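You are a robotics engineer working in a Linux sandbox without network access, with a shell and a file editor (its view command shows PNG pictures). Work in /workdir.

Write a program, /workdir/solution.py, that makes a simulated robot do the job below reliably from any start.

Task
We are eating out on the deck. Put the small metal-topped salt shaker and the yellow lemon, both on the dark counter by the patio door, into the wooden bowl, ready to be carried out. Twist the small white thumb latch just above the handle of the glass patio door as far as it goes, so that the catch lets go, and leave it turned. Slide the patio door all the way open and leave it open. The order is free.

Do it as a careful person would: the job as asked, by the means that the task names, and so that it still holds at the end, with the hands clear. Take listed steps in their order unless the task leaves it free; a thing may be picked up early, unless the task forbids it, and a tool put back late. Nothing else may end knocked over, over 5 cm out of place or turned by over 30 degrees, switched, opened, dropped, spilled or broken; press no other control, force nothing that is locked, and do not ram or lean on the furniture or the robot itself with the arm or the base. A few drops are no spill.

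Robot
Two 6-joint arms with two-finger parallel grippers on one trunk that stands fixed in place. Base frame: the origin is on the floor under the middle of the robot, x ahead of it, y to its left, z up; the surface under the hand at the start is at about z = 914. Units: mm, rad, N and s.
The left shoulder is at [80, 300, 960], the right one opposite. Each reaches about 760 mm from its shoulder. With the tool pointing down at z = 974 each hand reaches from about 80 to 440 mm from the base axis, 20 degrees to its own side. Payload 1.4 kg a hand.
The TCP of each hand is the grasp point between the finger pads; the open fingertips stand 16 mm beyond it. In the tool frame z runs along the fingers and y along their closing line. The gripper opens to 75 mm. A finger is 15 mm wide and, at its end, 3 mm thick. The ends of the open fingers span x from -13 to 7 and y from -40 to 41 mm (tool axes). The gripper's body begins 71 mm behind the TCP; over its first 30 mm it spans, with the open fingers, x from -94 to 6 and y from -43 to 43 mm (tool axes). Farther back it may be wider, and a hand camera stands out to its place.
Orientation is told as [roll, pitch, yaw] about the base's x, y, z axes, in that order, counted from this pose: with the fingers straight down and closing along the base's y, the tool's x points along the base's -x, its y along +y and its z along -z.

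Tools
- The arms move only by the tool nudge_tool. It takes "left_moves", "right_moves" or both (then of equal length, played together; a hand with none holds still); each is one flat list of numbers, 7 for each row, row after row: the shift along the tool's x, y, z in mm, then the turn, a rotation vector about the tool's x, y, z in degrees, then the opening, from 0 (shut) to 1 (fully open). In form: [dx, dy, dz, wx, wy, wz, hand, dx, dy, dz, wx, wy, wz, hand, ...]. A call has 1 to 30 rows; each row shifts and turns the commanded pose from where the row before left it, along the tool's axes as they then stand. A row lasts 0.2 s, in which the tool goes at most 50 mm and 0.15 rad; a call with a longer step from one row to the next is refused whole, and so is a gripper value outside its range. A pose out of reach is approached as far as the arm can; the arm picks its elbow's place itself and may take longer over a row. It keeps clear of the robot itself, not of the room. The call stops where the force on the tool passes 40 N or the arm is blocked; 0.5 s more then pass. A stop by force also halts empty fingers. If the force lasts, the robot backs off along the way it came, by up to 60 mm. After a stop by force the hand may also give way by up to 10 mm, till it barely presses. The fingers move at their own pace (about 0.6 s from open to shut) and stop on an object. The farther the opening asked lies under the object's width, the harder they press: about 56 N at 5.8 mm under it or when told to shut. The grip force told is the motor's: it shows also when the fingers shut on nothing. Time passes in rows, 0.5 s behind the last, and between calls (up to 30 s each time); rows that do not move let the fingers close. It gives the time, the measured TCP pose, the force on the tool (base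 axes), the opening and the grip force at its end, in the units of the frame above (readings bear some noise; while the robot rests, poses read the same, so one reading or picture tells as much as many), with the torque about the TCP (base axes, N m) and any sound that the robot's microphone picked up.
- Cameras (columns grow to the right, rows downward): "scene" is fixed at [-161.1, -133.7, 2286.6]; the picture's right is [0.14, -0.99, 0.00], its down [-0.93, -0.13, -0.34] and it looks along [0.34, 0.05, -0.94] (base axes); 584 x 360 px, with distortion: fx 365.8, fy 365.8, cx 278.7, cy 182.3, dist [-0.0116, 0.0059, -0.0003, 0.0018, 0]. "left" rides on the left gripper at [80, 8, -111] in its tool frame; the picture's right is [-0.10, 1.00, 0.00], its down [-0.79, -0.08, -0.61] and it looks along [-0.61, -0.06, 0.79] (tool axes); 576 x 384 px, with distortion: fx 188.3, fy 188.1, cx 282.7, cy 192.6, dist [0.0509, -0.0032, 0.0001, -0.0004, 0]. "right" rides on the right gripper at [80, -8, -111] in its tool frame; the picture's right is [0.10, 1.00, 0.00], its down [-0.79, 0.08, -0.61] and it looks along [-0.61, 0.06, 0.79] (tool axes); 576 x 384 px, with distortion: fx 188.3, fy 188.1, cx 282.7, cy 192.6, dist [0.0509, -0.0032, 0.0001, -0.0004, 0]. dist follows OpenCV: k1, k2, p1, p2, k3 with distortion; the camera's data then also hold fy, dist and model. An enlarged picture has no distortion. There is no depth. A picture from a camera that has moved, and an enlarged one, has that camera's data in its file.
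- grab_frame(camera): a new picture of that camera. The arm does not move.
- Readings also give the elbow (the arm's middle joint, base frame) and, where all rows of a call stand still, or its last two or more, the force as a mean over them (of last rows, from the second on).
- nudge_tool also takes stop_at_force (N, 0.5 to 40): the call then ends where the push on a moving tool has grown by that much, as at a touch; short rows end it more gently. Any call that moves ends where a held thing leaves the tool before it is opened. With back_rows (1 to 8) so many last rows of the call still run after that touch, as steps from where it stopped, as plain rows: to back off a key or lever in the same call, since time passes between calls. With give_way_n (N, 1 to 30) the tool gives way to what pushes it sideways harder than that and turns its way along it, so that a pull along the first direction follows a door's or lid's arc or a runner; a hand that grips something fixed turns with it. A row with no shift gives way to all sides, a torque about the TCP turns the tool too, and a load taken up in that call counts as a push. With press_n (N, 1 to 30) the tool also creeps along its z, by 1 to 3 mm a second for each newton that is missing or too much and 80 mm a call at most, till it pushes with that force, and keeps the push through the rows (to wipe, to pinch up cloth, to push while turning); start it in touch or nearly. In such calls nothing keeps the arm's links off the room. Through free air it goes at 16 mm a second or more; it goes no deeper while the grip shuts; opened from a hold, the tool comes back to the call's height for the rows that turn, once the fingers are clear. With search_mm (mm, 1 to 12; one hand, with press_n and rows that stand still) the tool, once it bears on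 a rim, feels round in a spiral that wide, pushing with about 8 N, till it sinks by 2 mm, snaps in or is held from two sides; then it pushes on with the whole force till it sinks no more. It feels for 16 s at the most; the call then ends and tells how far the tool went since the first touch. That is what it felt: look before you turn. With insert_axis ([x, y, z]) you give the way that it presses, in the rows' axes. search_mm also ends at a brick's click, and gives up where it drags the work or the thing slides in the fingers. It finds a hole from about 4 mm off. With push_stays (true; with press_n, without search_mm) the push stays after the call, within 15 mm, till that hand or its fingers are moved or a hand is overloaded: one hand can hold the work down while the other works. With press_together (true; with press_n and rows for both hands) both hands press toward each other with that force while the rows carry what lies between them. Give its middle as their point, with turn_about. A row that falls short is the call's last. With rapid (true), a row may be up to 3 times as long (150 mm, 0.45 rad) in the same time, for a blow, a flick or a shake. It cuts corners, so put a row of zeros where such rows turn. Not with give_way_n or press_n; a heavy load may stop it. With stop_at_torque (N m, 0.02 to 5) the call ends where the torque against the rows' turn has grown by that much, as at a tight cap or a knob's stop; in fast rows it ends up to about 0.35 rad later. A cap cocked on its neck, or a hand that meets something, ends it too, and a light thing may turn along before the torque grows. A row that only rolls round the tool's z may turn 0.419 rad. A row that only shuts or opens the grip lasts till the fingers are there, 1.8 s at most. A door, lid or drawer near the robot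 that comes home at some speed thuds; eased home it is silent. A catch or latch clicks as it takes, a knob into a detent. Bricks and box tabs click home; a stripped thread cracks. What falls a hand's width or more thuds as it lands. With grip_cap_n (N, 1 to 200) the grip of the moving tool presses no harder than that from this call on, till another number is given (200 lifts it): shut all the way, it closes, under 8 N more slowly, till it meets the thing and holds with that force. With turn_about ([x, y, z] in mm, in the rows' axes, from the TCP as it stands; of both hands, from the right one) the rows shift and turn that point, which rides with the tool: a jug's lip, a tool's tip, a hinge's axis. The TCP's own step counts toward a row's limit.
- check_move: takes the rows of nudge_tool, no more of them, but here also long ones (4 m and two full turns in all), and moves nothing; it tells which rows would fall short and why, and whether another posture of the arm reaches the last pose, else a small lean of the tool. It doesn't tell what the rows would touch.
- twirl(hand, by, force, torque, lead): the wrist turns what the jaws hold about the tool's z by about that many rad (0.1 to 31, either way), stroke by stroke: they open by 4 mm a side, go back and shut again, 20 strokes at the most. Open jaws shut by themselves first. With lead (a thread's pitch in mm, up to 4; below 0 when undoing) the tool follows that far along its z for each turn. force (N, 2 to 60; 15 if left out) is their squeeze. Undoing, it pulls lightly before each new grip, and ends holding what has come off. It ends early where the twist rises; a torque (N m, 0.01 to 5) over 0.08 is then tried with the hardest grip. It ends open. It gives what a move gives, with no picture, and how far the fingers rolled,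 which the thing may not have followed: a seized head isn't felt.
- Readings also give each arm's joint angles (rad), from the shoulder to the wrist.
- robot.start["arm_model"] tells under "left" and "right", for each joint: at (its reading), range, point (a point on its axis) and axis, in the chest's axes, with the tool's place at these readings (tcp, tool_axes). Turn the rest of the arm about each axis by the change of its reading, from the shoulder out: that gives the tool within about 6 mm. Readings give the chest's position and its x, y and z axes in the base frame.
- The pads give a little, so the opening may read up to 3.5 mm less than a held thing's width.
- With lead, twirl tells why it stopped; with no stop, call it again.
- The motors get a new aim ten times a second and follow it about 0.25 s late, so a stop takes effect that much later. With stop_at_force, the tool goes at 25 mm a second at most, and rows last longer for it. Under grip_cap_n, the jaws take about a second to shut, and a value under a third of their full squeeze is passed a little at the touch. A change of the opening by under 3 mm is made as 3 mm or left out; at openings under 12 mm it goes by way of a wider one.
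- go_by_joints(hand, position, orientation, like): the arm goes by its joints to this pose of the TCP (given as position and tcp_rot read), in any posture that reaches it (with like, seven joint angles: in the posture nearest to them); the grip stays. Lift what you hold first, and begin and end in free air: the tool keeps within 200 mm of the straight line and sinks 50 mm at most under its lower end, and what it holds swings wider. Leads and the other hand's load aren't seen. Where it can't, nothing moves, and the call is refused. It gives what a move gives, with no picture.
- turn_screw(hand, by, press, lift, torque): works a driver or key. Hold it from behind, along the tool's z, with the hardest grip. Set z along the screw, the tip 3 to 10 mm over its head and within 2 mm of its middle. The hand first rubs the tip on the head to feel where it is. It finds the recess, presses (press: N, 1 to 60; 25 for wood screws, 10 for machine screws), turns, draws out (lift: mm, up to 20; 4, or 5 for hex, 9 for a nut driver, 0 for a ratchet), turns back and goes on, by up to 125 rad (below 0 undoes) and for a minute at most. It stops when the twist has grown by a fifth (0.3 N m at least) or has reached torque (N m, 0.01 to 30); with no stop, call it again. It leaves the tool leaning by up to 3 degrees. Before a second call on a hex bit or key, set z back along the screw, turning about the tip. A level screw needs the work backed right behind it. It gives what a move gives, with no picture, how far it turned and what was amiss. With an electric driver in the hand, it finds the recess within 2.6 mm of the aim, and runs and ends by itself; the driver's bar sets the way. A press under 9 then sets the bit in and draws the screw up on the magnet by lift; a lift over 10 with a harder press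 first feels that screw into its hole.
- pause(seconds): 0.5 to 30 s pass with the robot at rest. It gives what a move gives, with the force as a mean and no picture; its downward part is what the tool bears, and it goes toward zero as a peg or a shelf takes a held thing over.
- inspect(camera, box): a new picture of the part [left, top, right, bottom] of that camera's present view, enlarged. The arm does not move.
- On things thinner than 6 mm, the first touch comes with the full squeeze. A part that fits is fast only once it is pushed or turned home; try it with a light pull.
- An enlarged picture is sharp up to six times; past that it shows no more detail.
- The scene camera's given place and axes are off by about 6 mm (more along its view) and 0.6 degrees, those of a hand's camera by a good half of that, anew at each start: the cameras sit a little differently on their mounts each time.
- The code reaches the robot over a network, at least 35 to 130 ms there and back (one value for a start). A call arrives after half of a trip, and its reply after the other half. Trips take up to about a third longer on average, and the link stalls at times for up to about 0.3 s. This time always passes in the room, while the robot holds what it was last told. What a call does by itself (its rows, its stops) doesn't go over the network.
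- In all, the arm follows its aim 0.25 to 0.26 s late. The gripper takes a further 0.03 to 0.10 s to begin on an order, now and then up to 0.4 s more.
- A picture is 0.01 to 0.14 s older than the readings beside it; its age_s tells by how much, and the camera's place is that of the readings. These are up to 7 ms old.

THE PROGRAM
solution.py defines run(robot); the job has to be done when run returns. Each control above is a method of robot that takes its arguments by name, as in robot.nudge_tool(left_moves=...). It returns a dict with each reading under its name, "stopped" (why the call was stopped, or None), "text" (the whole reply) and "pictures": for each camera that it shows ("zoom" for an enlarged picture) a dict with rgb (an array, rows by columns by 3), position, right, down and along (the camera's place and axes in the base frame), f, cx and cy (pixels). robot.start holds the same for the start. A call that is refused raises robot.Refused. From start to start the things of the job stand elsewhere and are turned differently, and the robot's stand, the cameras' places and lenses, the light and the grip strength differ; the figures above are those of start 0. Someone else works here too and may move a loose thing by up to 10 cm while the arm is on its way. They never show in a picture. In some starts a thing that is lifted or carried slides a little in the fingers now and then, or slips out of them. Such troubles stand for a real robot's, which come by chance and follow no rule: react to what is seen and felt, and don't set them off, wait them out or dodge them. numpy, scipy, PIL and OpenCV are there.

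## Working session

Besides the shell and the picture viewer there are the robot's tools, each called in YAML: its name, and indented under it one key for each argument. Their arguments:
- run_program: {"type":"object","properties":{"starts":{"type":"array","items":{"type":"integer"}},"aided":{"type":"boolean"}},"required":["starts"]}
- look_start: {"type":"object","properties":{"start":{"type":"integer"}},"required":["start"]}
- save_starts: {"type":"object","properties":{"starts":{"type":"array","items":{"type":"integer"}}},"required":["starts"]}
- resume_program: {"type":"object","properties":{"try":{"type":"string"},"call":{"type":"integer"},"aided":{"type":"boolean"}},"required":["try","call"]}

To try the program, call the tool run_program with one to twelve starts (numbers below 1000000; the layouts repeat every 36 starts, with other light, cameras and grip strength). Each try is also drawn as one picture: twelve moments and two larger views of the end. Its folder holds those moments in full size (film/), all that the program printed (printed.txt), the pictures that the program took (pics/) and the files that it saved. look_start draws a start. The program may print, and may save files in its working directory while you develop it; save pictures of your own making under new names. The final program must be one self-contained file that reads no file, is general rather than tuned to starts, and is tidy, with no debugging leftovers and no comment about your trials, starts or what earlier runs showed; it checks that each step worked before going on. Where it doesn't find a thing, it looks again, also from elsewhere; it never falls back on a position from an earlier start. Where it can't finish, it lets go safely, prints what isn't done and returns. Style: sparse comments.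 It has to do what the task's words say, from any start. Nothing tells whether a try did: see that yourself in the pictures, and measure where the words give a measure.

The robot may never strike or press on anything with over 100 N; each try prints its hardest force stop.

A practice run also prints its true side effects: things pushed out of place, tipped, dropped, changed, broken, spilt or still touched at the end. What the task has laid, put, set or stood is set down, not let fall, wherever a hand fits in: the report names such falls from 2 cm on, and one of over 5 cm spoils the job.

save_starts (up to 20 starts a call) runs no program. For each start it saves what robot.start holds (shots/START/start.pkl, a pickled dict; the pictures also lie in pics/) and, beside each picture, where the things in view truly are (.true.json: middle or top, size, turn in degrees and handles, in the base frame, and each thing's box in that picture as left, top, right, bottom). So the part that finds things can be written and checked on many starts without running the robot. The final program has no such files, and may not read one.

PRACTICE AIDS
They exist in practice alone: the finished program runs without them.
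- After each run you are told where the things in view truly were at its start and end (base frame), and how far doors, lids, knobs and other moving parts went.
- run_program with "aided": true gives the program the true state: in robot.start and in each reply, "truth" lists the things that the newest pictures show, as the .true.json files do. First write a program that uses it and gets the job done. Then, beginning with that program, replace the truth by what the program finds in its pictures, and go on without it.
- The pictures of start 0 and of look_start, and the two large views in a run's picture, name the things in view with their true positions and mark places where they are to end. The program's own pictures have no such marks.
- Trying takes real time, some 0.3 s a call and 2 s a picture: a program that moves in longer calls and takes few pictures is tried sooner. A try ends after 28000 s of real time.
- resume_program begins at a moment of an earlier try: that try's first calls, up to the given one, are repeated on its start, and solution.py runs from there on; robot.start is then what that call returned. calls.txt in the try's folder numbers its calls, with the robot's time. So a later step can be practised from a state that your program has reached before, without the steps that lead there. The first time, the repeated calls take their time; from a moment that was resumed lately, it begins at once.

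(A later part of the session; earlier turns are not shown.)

```bash
cd /workdir; ls; ls runs | tail -20; wc -l src/*
```

```text
avg.py
data.py
door_tab.py
ed.py
kin.py
leaf.pkl
lib.py
lines.pkl
mk.sh
mont.py
opt_door.py
pics
r1.py
runs
sh.py
shm.py
shots
solution.py
src
src_bak5
src_bak6
start0
t1.py
t10.py
t11.py
t12.py
t13.py
t14.py
t15.py
t16.py
t17.py
t18.py
t19.py
t2.py
t20.py
t21.py
t22.py
t23.py
t24.py
t25.py
t26.py
t27.py
t28.py
t3.py
t4.py
t5.py
t6.py
t7.py
t8.py
t9.py
t_ik.py
tab.py
v
047_start155
047_start156
047_start157
047_start158
047_start161
047_start162
047_start163
047_start165
047_start166
048_start155
049_start147
049_start148
049_start155
049_start162
049_start165
049_start166
050_start144
050_start145
050_start146
050_start168
   191 src/a_arm.py
   196 src/b_plan.py
   133 src/b_plan_old.py
   105 src/c2_things.py
   228 src/c3_counter.py
    55 src/c4_hardware.py
    92 src/c_see.py
   247 src/d_door.py
   161 src/d_door_aided.py
   147 src/d_door_old.py
    19 src/dbg.py
    38 src/e_main.py
    28 src/x1.py
    27 src/x10.py
    26 src/x11.py
    17 src/x12.py
    22 src/x13.py
    50 src/x14.py
     6 src/x15.py
    10 src/x16.py
    17 src/x17.py
    22 src/x18.py
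    21 src/x2.py
    39 src/x3.py
    11 src/x4.py
    36 src/x5.py
    20 src/x6.py
    22 src/x7.py
    23 src/x8.py
    26 src/x9.py
    88 src/x_base.py
  2123 total
```

```bash
cd /workdir; cat src/a_arm.py src/b_plan.py
```

```text
"""Put the salt shaker and the lemon into the bowl, undo the latch and slide the patio door open."""
import contextlib
import warnings

import cv2
import numpy as np
from scipy.ndimage import map_coordinates
from scipy.spatial.transform import Rotation

X, Y, Z = np.eye(3)
FINGERS_DOWN = np.diag([-1.0, 1.0, -1.0])
FULL_OPENING, FINGERTIP = 75.0, 16.0

# Arm geometry (mm, rad); joints: turn, shoulder, elbow, wrist pitch, wrist yaw, roll.
HIP, UPPER, FORE, BEND, LINK, HAND, CRANK = 20.0, 264.0, 252.24, 0.24018, 74.0, 166.3, 44.0
LOW = np.array([-2.58, -1.535, 0.035, -1.535, -1.535, -2.059])
HIGH = np.array([2.58, 2.059, 3.054, 1.535, 1.535, 2.059])
STIFFNESS = np.array([80.0, 80.0, 80.0, 10.0, 10.0, 10.0])
MOST_LEAD = np.array([0.04, 0.05, 0.05, 0.1, 0.1, 0.1])
UP = np.array([0, -0.22, 0, 0, 0, 0])


class Failed(Exception):
    """A step could not be done."""


def turn(vector):
    return Rotation.from_rotvec(vector).as_matrix()


def turn_between(start, end):
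    return Rotation.from_matrix(start.T @ end).as_rotvec()


def norm(vector):
    return np.linalg.norm(vector, axis=-1)


def tool(heading, tilt, roll=0.0):
    """Tool axes for fingers tilted up from straight down towards a heading (degrees)."""
    angles = np.stack(np.broadcast_arrays(heading, np.negative(tilt), np.negative(roll)), -1)
    return Rotation.from_euler('ZYZ', angles, degrees=True).as_matrix() @ FINGERS_DOWN


class Arm:
    """One arm: its readings, its kinematics and the pose it was last told to hold."""

    def __init__(self, robot, side):
        self.robot, self.side = robot, side
        self.sign = 1 if side == 'right' else -1
        self.base = np.array([60.0, -300.0 * self.sign, 960.0])
        self.read(robot.start)
        self.aim = self.p, self.R
        self.grip = FULL_OPENING

    def read(self, reply):
        def get(name):
            return np.array(reply[f'{self.side}_{name}'], float)

        self.p = get('position')
        self.R = Rotation.from_euler('xyz', get('tcp_rot')).as_matrix() @ FINGERS_DOWN
        q, s = get('joint angles'), self.sign
        self.q = np.array([s * q[0], q[1], q[3], q[4], s * (np.pi / 2 - q[5]), s * q[6]])
        self.force, self.torque = get('ft_force'), get('torque')
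        self.opening = float(get('opening'))
        self.stopped, self.text = reply.get('stopped'), reply.get('text', '')

    def ik(self, p, R):
        """Joint angles for TCP poses; NaN where out of reach."""
        x, z = R[..., 0], R[..., 2]
        wrist = p - HAND * z - CRANK * x - self.base
        heading = np.arctan2(wrist[..., 1], wrist[..., 0])
        c, s = np.cos(heading), np.sin(heading)
        yaw = np.arcsin(np.clip(c * z[..., 1] - s * z[..., 0], -1, 1))
        pitch = np.arctan2(-z[..., 2], c * z[..., 0] + s * z[..., 1])
        out = norm(wrist[..., :2]) - HIP - LINK * np.cos(pitch)
        up = wrist[..., 2] + LINK * np.sin(pitch)
        span = np.hypot(out, up)
        with np.errstate(invalid='ignore'):
            shoulder = np.arctan2(out, up) - np.arccos((UPPER**2 + span**2 - FORE**2) / (2 * UPPER * span))
            elbow = np.pi + BEND - np.arccos((UPPER**2 + FORE**2 - span**2) / (2 * UPPER * FORE))
        under = np.stack([-np.sin(pitch) * c, -np.sin(pitch) * s, -np.cos(pitch)], -1)
        roll = np.arctan2(-(R[..., 1] * under).sum(-1), (x * under).sum(-1))
        return np.stack([heading, shoulder, elbow, pitch - shoulder - elbow + np.pi / 2, yaw, roll], -1)

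    def fk(self, q):
        heading, shoulder, elbow, bend, yaw, roll = q
        pitch, fore = shoulder + elbow + bend - np.pi / 2, shoulder + elbow - np.pi / 2 - BEND
        out = HIP + UPPER * np.sin(shoulder) + FORE * np.cos(fore) + LINK * np.cos(pitch)
        up = UPPER * np.cos(shoulder) - FORE * np.sin(fore) - LINK * np.sin(pitch)
        R = Rotation.from_euler('ZYZ', [heading, pitch, yaw]).as_matrix() @ turn(np.pi / 2 * Y) @ turn(roll * Z)
        return self.base + [out * np.cos(heading), out * np.sin(heading), up] + R @ [CRANK, 0, HAND], R

    def reaches(self, p, R, margin=0.04):
        q = self.ik(p, R)
        return np.all((q > LOW + margin) & (q < HIGH - margin), axis=-1) & (q[..., 2] > 0.55)

    def play(self, poses=(), grip=None, hold=0, **options):
        """Lead the aim through the poses, a row each, then keep it still for some rows."""
        if grip is not None:
            self.grip = float(np.clip(grip, 0, FULL_OPENING))
        poses = list(poses)
        poses += [poses[-1] if poses else self.aim] * hold
        for first in range(0, len(poses), 30):
            rows = []
            for p, R in poses[first:first + 30]:
                shift, twist = self.aim[1].T @ (p - self.aim[0]), np.degrees(turn_between(self.aim[1], R))
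                rows += [*np.round(shift, 6), *np.round(twist, 6), self.grip / FULL_OPENING]
                self.aim = p, R
            self.read(self.robot.nudge_tool(**{f'{self.side}_moves': [float(v) for v in rows]}, **options))
            if self.stopped or 'press_n' in options:
                self.aim = self.p, self.R
            if self.stopped:
                return False
        return True

    def line(self, p, R=None, step=25.0, **options):
        p0, R0 = self.aim
        twist = turn_between(R0, R0 if R is None else R)
        rows = int(np.ceil(max(norm(p - p0) / step, norm(twist) / 0.1, 1)))
        return self.play([(p0 + (p - p0) * k / rows, R0 @ turn(twist * k / rows)) for k in range(1, rows + 1)], **options)

    def joint_path(self, start, end, step):
        """Poses along a straight line in joint space, close enough together to be rows."""
        for rows in range(1, 200):
            poses = [self.fk(start + (end - start) * k / rows) for k in range(rows + 1)]
            if all(norm(b[0] - a[0]) < step and norm(turn_between(a[1], b[1])) < max(0.13, step / 330) for a, b in zip(poses, poses[1:])):
                return poses[1:]
        raise Failed('a pose is out of reach')

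    def through(self, postures, step=40.0, **options):
        postures = [self.ik(*self.aim), *postures]
        return self.play([pose for a, b in zip(postures, postures[1:]) for pose in self.joint_path(a, b, step)], **options)

    def settle(self, p, R, tries=3, step=15.0):
        """Go to a nearby pose, aiming off by as much as friction and load keep the joints back."""
        goal = self.ik(p, R)
        if not np.isfinite(goal).all():
            raise Failed('a pose is out of reach')
        lead = 0.5 * (self.ik(*self.aim) - self.q)
        for _ in range(tries):
            lead = np.clip(lead, -MOST_LEAD, MOST_LEAD)
            if not self.through([np.clip(goal + lead, LOW + 0.01, HIGH - 0.01)], step):
                return False
            log('  settle', self.R.T @ (self.p - p), (1000 * lead).round(), (1000 * (goal - self.q)).round())
            if norm(self.R.T @ (self.p - p) / [4, 2.2, 4]) < 1:
                break
            lead += 0.7 * (goal - self.q)
        return True

    def view(self):
        return View(keep(self.robot.grab_frame(camera=self.side), self.side))

    def sync(self):
        """Make the robot's commanded pose exactly the aim; for free air only."""
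        p, R = self.aim
        q, s = self.ik(p, R), self.sign
        with warnings.catch_warnings():
            warnings.simplefilter('ignore')
            angles = Rotation.from_matrix(R @ FINGERS_DOWN).as_euler('xyz')
        like = [s * q[0], q[1], 0, q[2], q[3], np.pi / 2 - s * q[4], s * q[5]]
        with contextlib.suppress(self.robot.Refused):
            self.read(self.robot.go_by_joints(hand=self.side, position=p.tolist(), orientation=angles.tolist(),
                                              like=[float(v) for v in like]))

    def give(self, q, at):
        """How far each soft joint's aim must lead it, per newton that the hand exerts at a point."""
        p, R = self.fk(q)
        moved = [self.fk(q + step) for step in np.eye(6) * 1e-4]
        levers = np.array([p1 + R1 @ R.T @ (at - p) - at for p1, R1 in moved]) / 1e-4
        return levers / 1000 / STIFFNESS[:, None]

    def folded(self, heading):
        """A drawn-in posture, in which the arm can swing round above the counter and clear of the walls."""
        a = np.radians(heading)
        return self.ik(self.base + [290 * np.cos(a), 290 * np.sin(a), 180], tool(heading, 45))


class Room:
    """The door's frame: origin on the floor under the latch, x into the door, y the way it opens."""

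    def __init__(self, origin, heading):
        self.origin, self.heading = np.array(origin, float), heading
        self.axes = turn(np.radians(heading) * Z)
        self.into, self.along = self.axes[:, 0], self.axes[:, 1]

    def at(self, points):
        return self.origin + np.asarray(points, float) @ self.axes.T

    def local(self, points):
        return (np.asarray(points, float) - self.origin) @ self.axes


COUNTER = 914.0
BOWL_FLOOR, BOWL_RIM = 8.0, 111.0
BOWL_WALL = np.array([[0, 7], [36, 7], [53, 16], [66, 35], [85, 108.0]])
BALLS = {'lemon': [(-26, 16), (-11, 26), (0, 29), (11, 26), (26, 16)], 'shaker': [(-26, 21), (0, 21), (26, 18)]}


def hand_balls(arm, opening):
    """The hand as balls in the tool's frame: x, y, z and radius."""
    balls = []
    for z, heel in [(15, -6), (0, -19), (-15, -29), (-30, -44), (-43, -59), (-55, -92), (-67, -92)]:
        inner, outer = opening / 2 + 1, opening / 2 + 2 + (16 - z) * 0.27
        for side in (-1, 1):
            balls += [[5, side * outer, z, 1], [heel / 2, side * outer, z, 1], [heel, side * inner, z, 1]]
    balls += [[x, y, z, 10] for x in (-84, -44, -4) for y in (-33, 0, 33) for z in (-81, -95)]
    balls += [[-44, 0, -120, 34], [-44, 0, -166, 46], [5, 0, -120, 14], [30, 0, -120, 12], [55, 0, -120, 12]]
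    return np.array(balls + [[80, -8 * arm.sign, -118, 22]], float)


class Thing:
    """The lemon, the shaker, the bowl or the drinking glass: its middle and its axis."""

    def __init__(self, kind, middle, axis):
        self.kind, self.middle, self.axis = kind, np.array(middle, float), np.array(axis, float)

    def upright(self):
        return self.axis[2] > 0.7

    def height(self):
        """How high its middle lies over what it rests on."""
        return {'lemon': 28.5, 'shaker': 44.0 if self.upright() else 20.0, 'bowl': BOWL_RIM / 2, 'glass': 46.0}[self.kind]

    def hold(self):
        return self.middle + 11 * Z * (self.kind == 'shaker' and self.upright())

    def balls(self):
        return np.array([[*(self.middle + at * self.axis), radius] for at, radius in BALLS[self.kind]])

    def distance(self, points):
        offset = points - self.middle
        if self.kind == 'bowl':
            spot = np.stack([norm(offset[..., :2]), offset[..., 2] + BOWL_RIM / 2], -1)[..., None, :] - BOWL_WALL[:-1]
            edges = np.diff(BOWL_WALL, axis=0)
            share = np.clip((spot * edges).sum(-1) / (edges**2).sum(-1), 0, 1)
            return norm(spot - share[..., None] * edges).min(-1) - 4
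        if self.kind == 'glass':
            return np.maximum(norm(offset[..., :2]) - 48, offset[..., 2] - 48)
        balls = self.balls()
        return (norm(points[..., None, :] - balls[:, :3]) - balls[:, 3]).min(-1)


def placed(balls, p, R):
    return p[..., None, :] + np.swapaxes(R @ balls[:, :3].T, -1, -2)


def gap(things, balls, p, R):
    """Least distance from the hand's balls at each pose to the things."""
    points = placed(balls, p, R)
    return np.min([np.full(p.shape[:-1], 99.0)] + [(t.distance(points) - balls[:, 3]).min(-1) for t in things], axis=0)


def room_gap(room, level, balls, p, R):
    """Least distance to the counter and its back wall."""
    x, _, z = np.moveaxis(room.local(placed(balls, p, R)), -1, 0)
    return (np.minimum(z - level, -55 - x) - balls[:, 3]).min(-1)


def short(have, want):
    return np.maximum(1 - have / want, 0)**2


def strain(arm, p, R):
    """A cost for postures near the joints' ends or at full stretch; infinite out of reach."""
    q = arm.ik(p, R)
    cost = short(np.minimum(q - LOW, HIGH - q), 0.2).sum(-1) + 2 * short(q[..., 2] - 0.5, 0.4) + 0.1 * (q[..., 4:]**2).sum(-1)
    return np.where(arm.reaches(p, R), cost, np.inf)


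def within_reach(arm, p, R):
    """The poses, with the fingers tilted outward as far as it takes to reach them."""
    pivot = np.cross(p - arm.base, Z)
    pivot /= norm(pivot)[..., None]
    for _ in range(20):
        R = turn(0.04 * pivot * ~arm.reaches(p, R, 0.07)[..., None]) @ R
    return p, R


def drawn_back(arm, p, R, distance):
    """The poses from which the hand comes in to these, half from behind and half from above."""
    way = Z - R[..., 2]
    return within_reach(arm, p + distance * way / norm(way)[..., None], R)


def tools(arm, point, tilts, rolls):
    heading = np.degrees(np.arctan2(point[1] - arm.base[1], point[0] - arm.base[0]))
    return tool(*[angles.ravel() for angles in np.meshgrid(heading + np.arange(-96, 97, 8.0), tilts, rolls)])


def best(cost, keep, *arrays):
    order = np.argsort(cost)[:keep]
    order = order[np.isfinite(cost[order])]
    if not len(order):
        raise Failed('it is out of reach')
    return [array[order] for array in (cost, *arrays)]


def plan_grasp(arm, room, thing, others, unlike=(), like=None):
    """The best pose to grip a thing across its axis, and its cost."""
    R = tools(arm, thing.middle, np.arange(8, 73, 4.0), np.arange(-180, 180, 6.0))
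    skew, slope = np.degrees(np.arcsin(np.clip(abs(R[:, :, 1] @ np.array([thing.axis, Z]).T), 0, 1))).T
    lean = np.degrees(np.arctan2(R[:, 2, 0], -R[:, 2, 2]))
    cost = (skew / (14 if thing.kind == 'lemon' else 5))**2 + (slope / 25)**2 + ((lean + 30) / 25)**2
    if like is None:
        cost += sum(2.0 * ((R * other).sum((1, 2)) > 2.8) for other in unlike)
    else:
        cost += 8 * (3 - (R * like).sum((1, 2)))
    cost, R = best(np.where(skew < 42, cost, np.inf), 40000, R)
    R, cost, back = np.tile(R, (2, 1, 1)), np.r_[cost, cost + 0.7], np.repeat([0, 7], len(cost))
    p = thing.hold() + 4 * R[:, :, 0] - back[:, None] * R[:, :, 2]
    cost, p, R = best(cost + strain(arm, p, R), 1200, p, R)
    balls = hand_balls(arm, FULL_OPENING)
    way = [(p, R), drawn_back(arm, p, R, 35), drawn_back(arm, p, R, 70)]
    cost += 12 * short(room_gap(room, thing.middle[2] - thing.height(), balls, p, R), 9) + 0.3 * strain(arm, *way[-1])
    cost += 20 * short(np.min([gap(others, balls, *pose) for pose in way], axis=0), 24)
    sight = np.linspace(placed(balls[-1:], *way[1])[:, 0], thing.middle, 9, axis=1)[:, :-1]
    cost += sum(np.minimum(2 * short(other.distance(sight).min(-1), 15), 3) for other in others)
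    cost, p, R = best(cost, 1, p, R)
    return p[0], R[0], cost[0]


def plan_release(arm, load, standing, bowl, inside, around):
    """The way down into the bowl for a load that is given in the tool's frame: the TCP's places and the tool's axes."""
    floor = bowl.middle + (BOWL_FLOOR - BOWL_RIM / 2) * Z
    R = tools(arm, bowl.middle, np.arange(0, 65, 4.0), np.arange(-90, 91, 6.0))
    R = R if standing else R[::7]
    slope = np.degrees(np.arcsin(np.clip(R[:, 2] @ load.axis, -1, 1)))
    cost = ((90 - slope) / 4)**2 if standing else (slope / 22)**2
    cost, R = best(cost + strain(arm, floor + 45 * Z, R), 150 if standing else 600, R)
    lying = [thing.axis for thing in inside if not thing.upright()]
    beside = np.cross(np.broadcast_to(lying[0], (len(R), 3)), Z) if lying else R[:, :, 1] * [1, 1, 0]
    beside /= norm(beside)[:, None]
    ways = []
    for side in (beside, -beside):
        if standing:
            # Down along the wall, so that the shaker's foot rolls the lemon aside instead of landing on it.
            clear = np.clip(side @ (inside[0].middle - floor) + 55 if inside else 0 * cost, 12, 44)
            steps = [np.minimum(out, clear)[:, None] * side + (44 + up) * Z for out, up in ((44, 50), (38, 26), (30, 10), (24, 0))]
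            ways.append((steps, (clear / 20)**2))
            continue
        for out, lift in [(20, 4), (30, 12), (38, 24), (30, 36)] if inside else [(0, 0), (9, 0), (16, 0), (9, 8)]:
            steps = [out * side + (Thing(load.kind, floor, X).height() + lift + up) * Z for up in (50, 26, 10, 0)]
            squeeze = short(gap([bowl, *inside], load.balls(), floor + steps[-1] - R @ load.middle, R) + 12, 8)
            ways.append((steps, (lift / 6)**2 + 8 * squeeze - 0.15 * min(out, 20)))
    places = np.concatenate([floor + np.stack(steps, 1) - (R @ load.middle)[:, None] for steps, _ in ways])
    cost, R = np.concatenate([cost + extra for _, extra in ways]), np.tile(R, (len(ways), 1, 1))
    hand = hand_balls(arm, arm.opening + 10)
    free = np.minimum(gap([bowl, *inside, *around], hand, places[:, -1], R), gap([bowl], hand, *within_reach(arm, places[:, 0], R)))
    cost += 20 * short(free, 12) + strain(arm, places[:, -1], R)
    _, places, R = best(cost, 1, places, R)
    return places[0], R[0]


def plan_parking(arm, room, load, grasp, others):
    """A pose to stand the load down on the counter, well away from the other things."""
    p, R = grasp
    middle = p + R @ load.middle
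    spots = room.at([[x, y, middle[2]] for x in range(-560, -120, 20) for y in range(-640, -425, 20)])
    (x0, y0, _), (x, y, _) = middle - arm.base, (spots - arm.base).T
    R = turn((np.arctan2(y, x) - np.arctan2(y0, x0))[:, None] * Z) @ R
    p = spots - R @ load.middle
    cost = strain(arm, p, R) + norm(spots - middle) / 150 + 20 * short(gap(others, hand_balls(arm, FULL_OPENING), p, R), 30)
    cost += sum(30 * short(thing.distance(spots), 190 if thing.kind == 'lemon' else 70) for thing in others)
    _, p, R = best(cost, 1, p, R)
    return p[0], R[0]


def route(arm, room, things, p, R, load=None):
    """Go to a pose by the joints, over the things and clear of the walls, by the simplest way that is free."""
    def free(p, R):
        return np.minimum(gap(things, balls, p, R), room_gap(room, COUNTER, balls, p, R))

    def room_left(way):
        stops = np.array([start, *way, goal])
        qs = np.concatenate([np.linspace(a, b, 13)[1:] for a, b in zip(stops, stops[1:])])[:-1]
        ps, Rs = map(np.array, zip(*map(arm.fk, qs)))
        wanted = np.minimum(free(*arm.aim) + 0.15 * norm(ps - arm.aim[0]), free(p, R) + 0.15 * norm(ps - p))
        return min((free(ps, Rs) - np.minimum(wanted, 35)).min(), -5)

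    balls = np.vstack([hand_balls(arm, arm.opening), *([load.balls()] if load else [])])
    start, goal = arm.ik(*arm.aim), arm.ik(p, R)
    if not np.isfinite(goal).all():
        raise Failed('a pose is out of reach')
    drawn_in = [arm.folded(np.degrees(q[0])) for q in (start, goal)]
    ways = [[], [start + UP], [goal + UP], [start + UP, goal + UP], [start + 2 * UP, goal + 2 * UP], [start + UP, *drawn_in, goal + UP]]
    return arm.through([*max(ways, key=room_left), goal])
```

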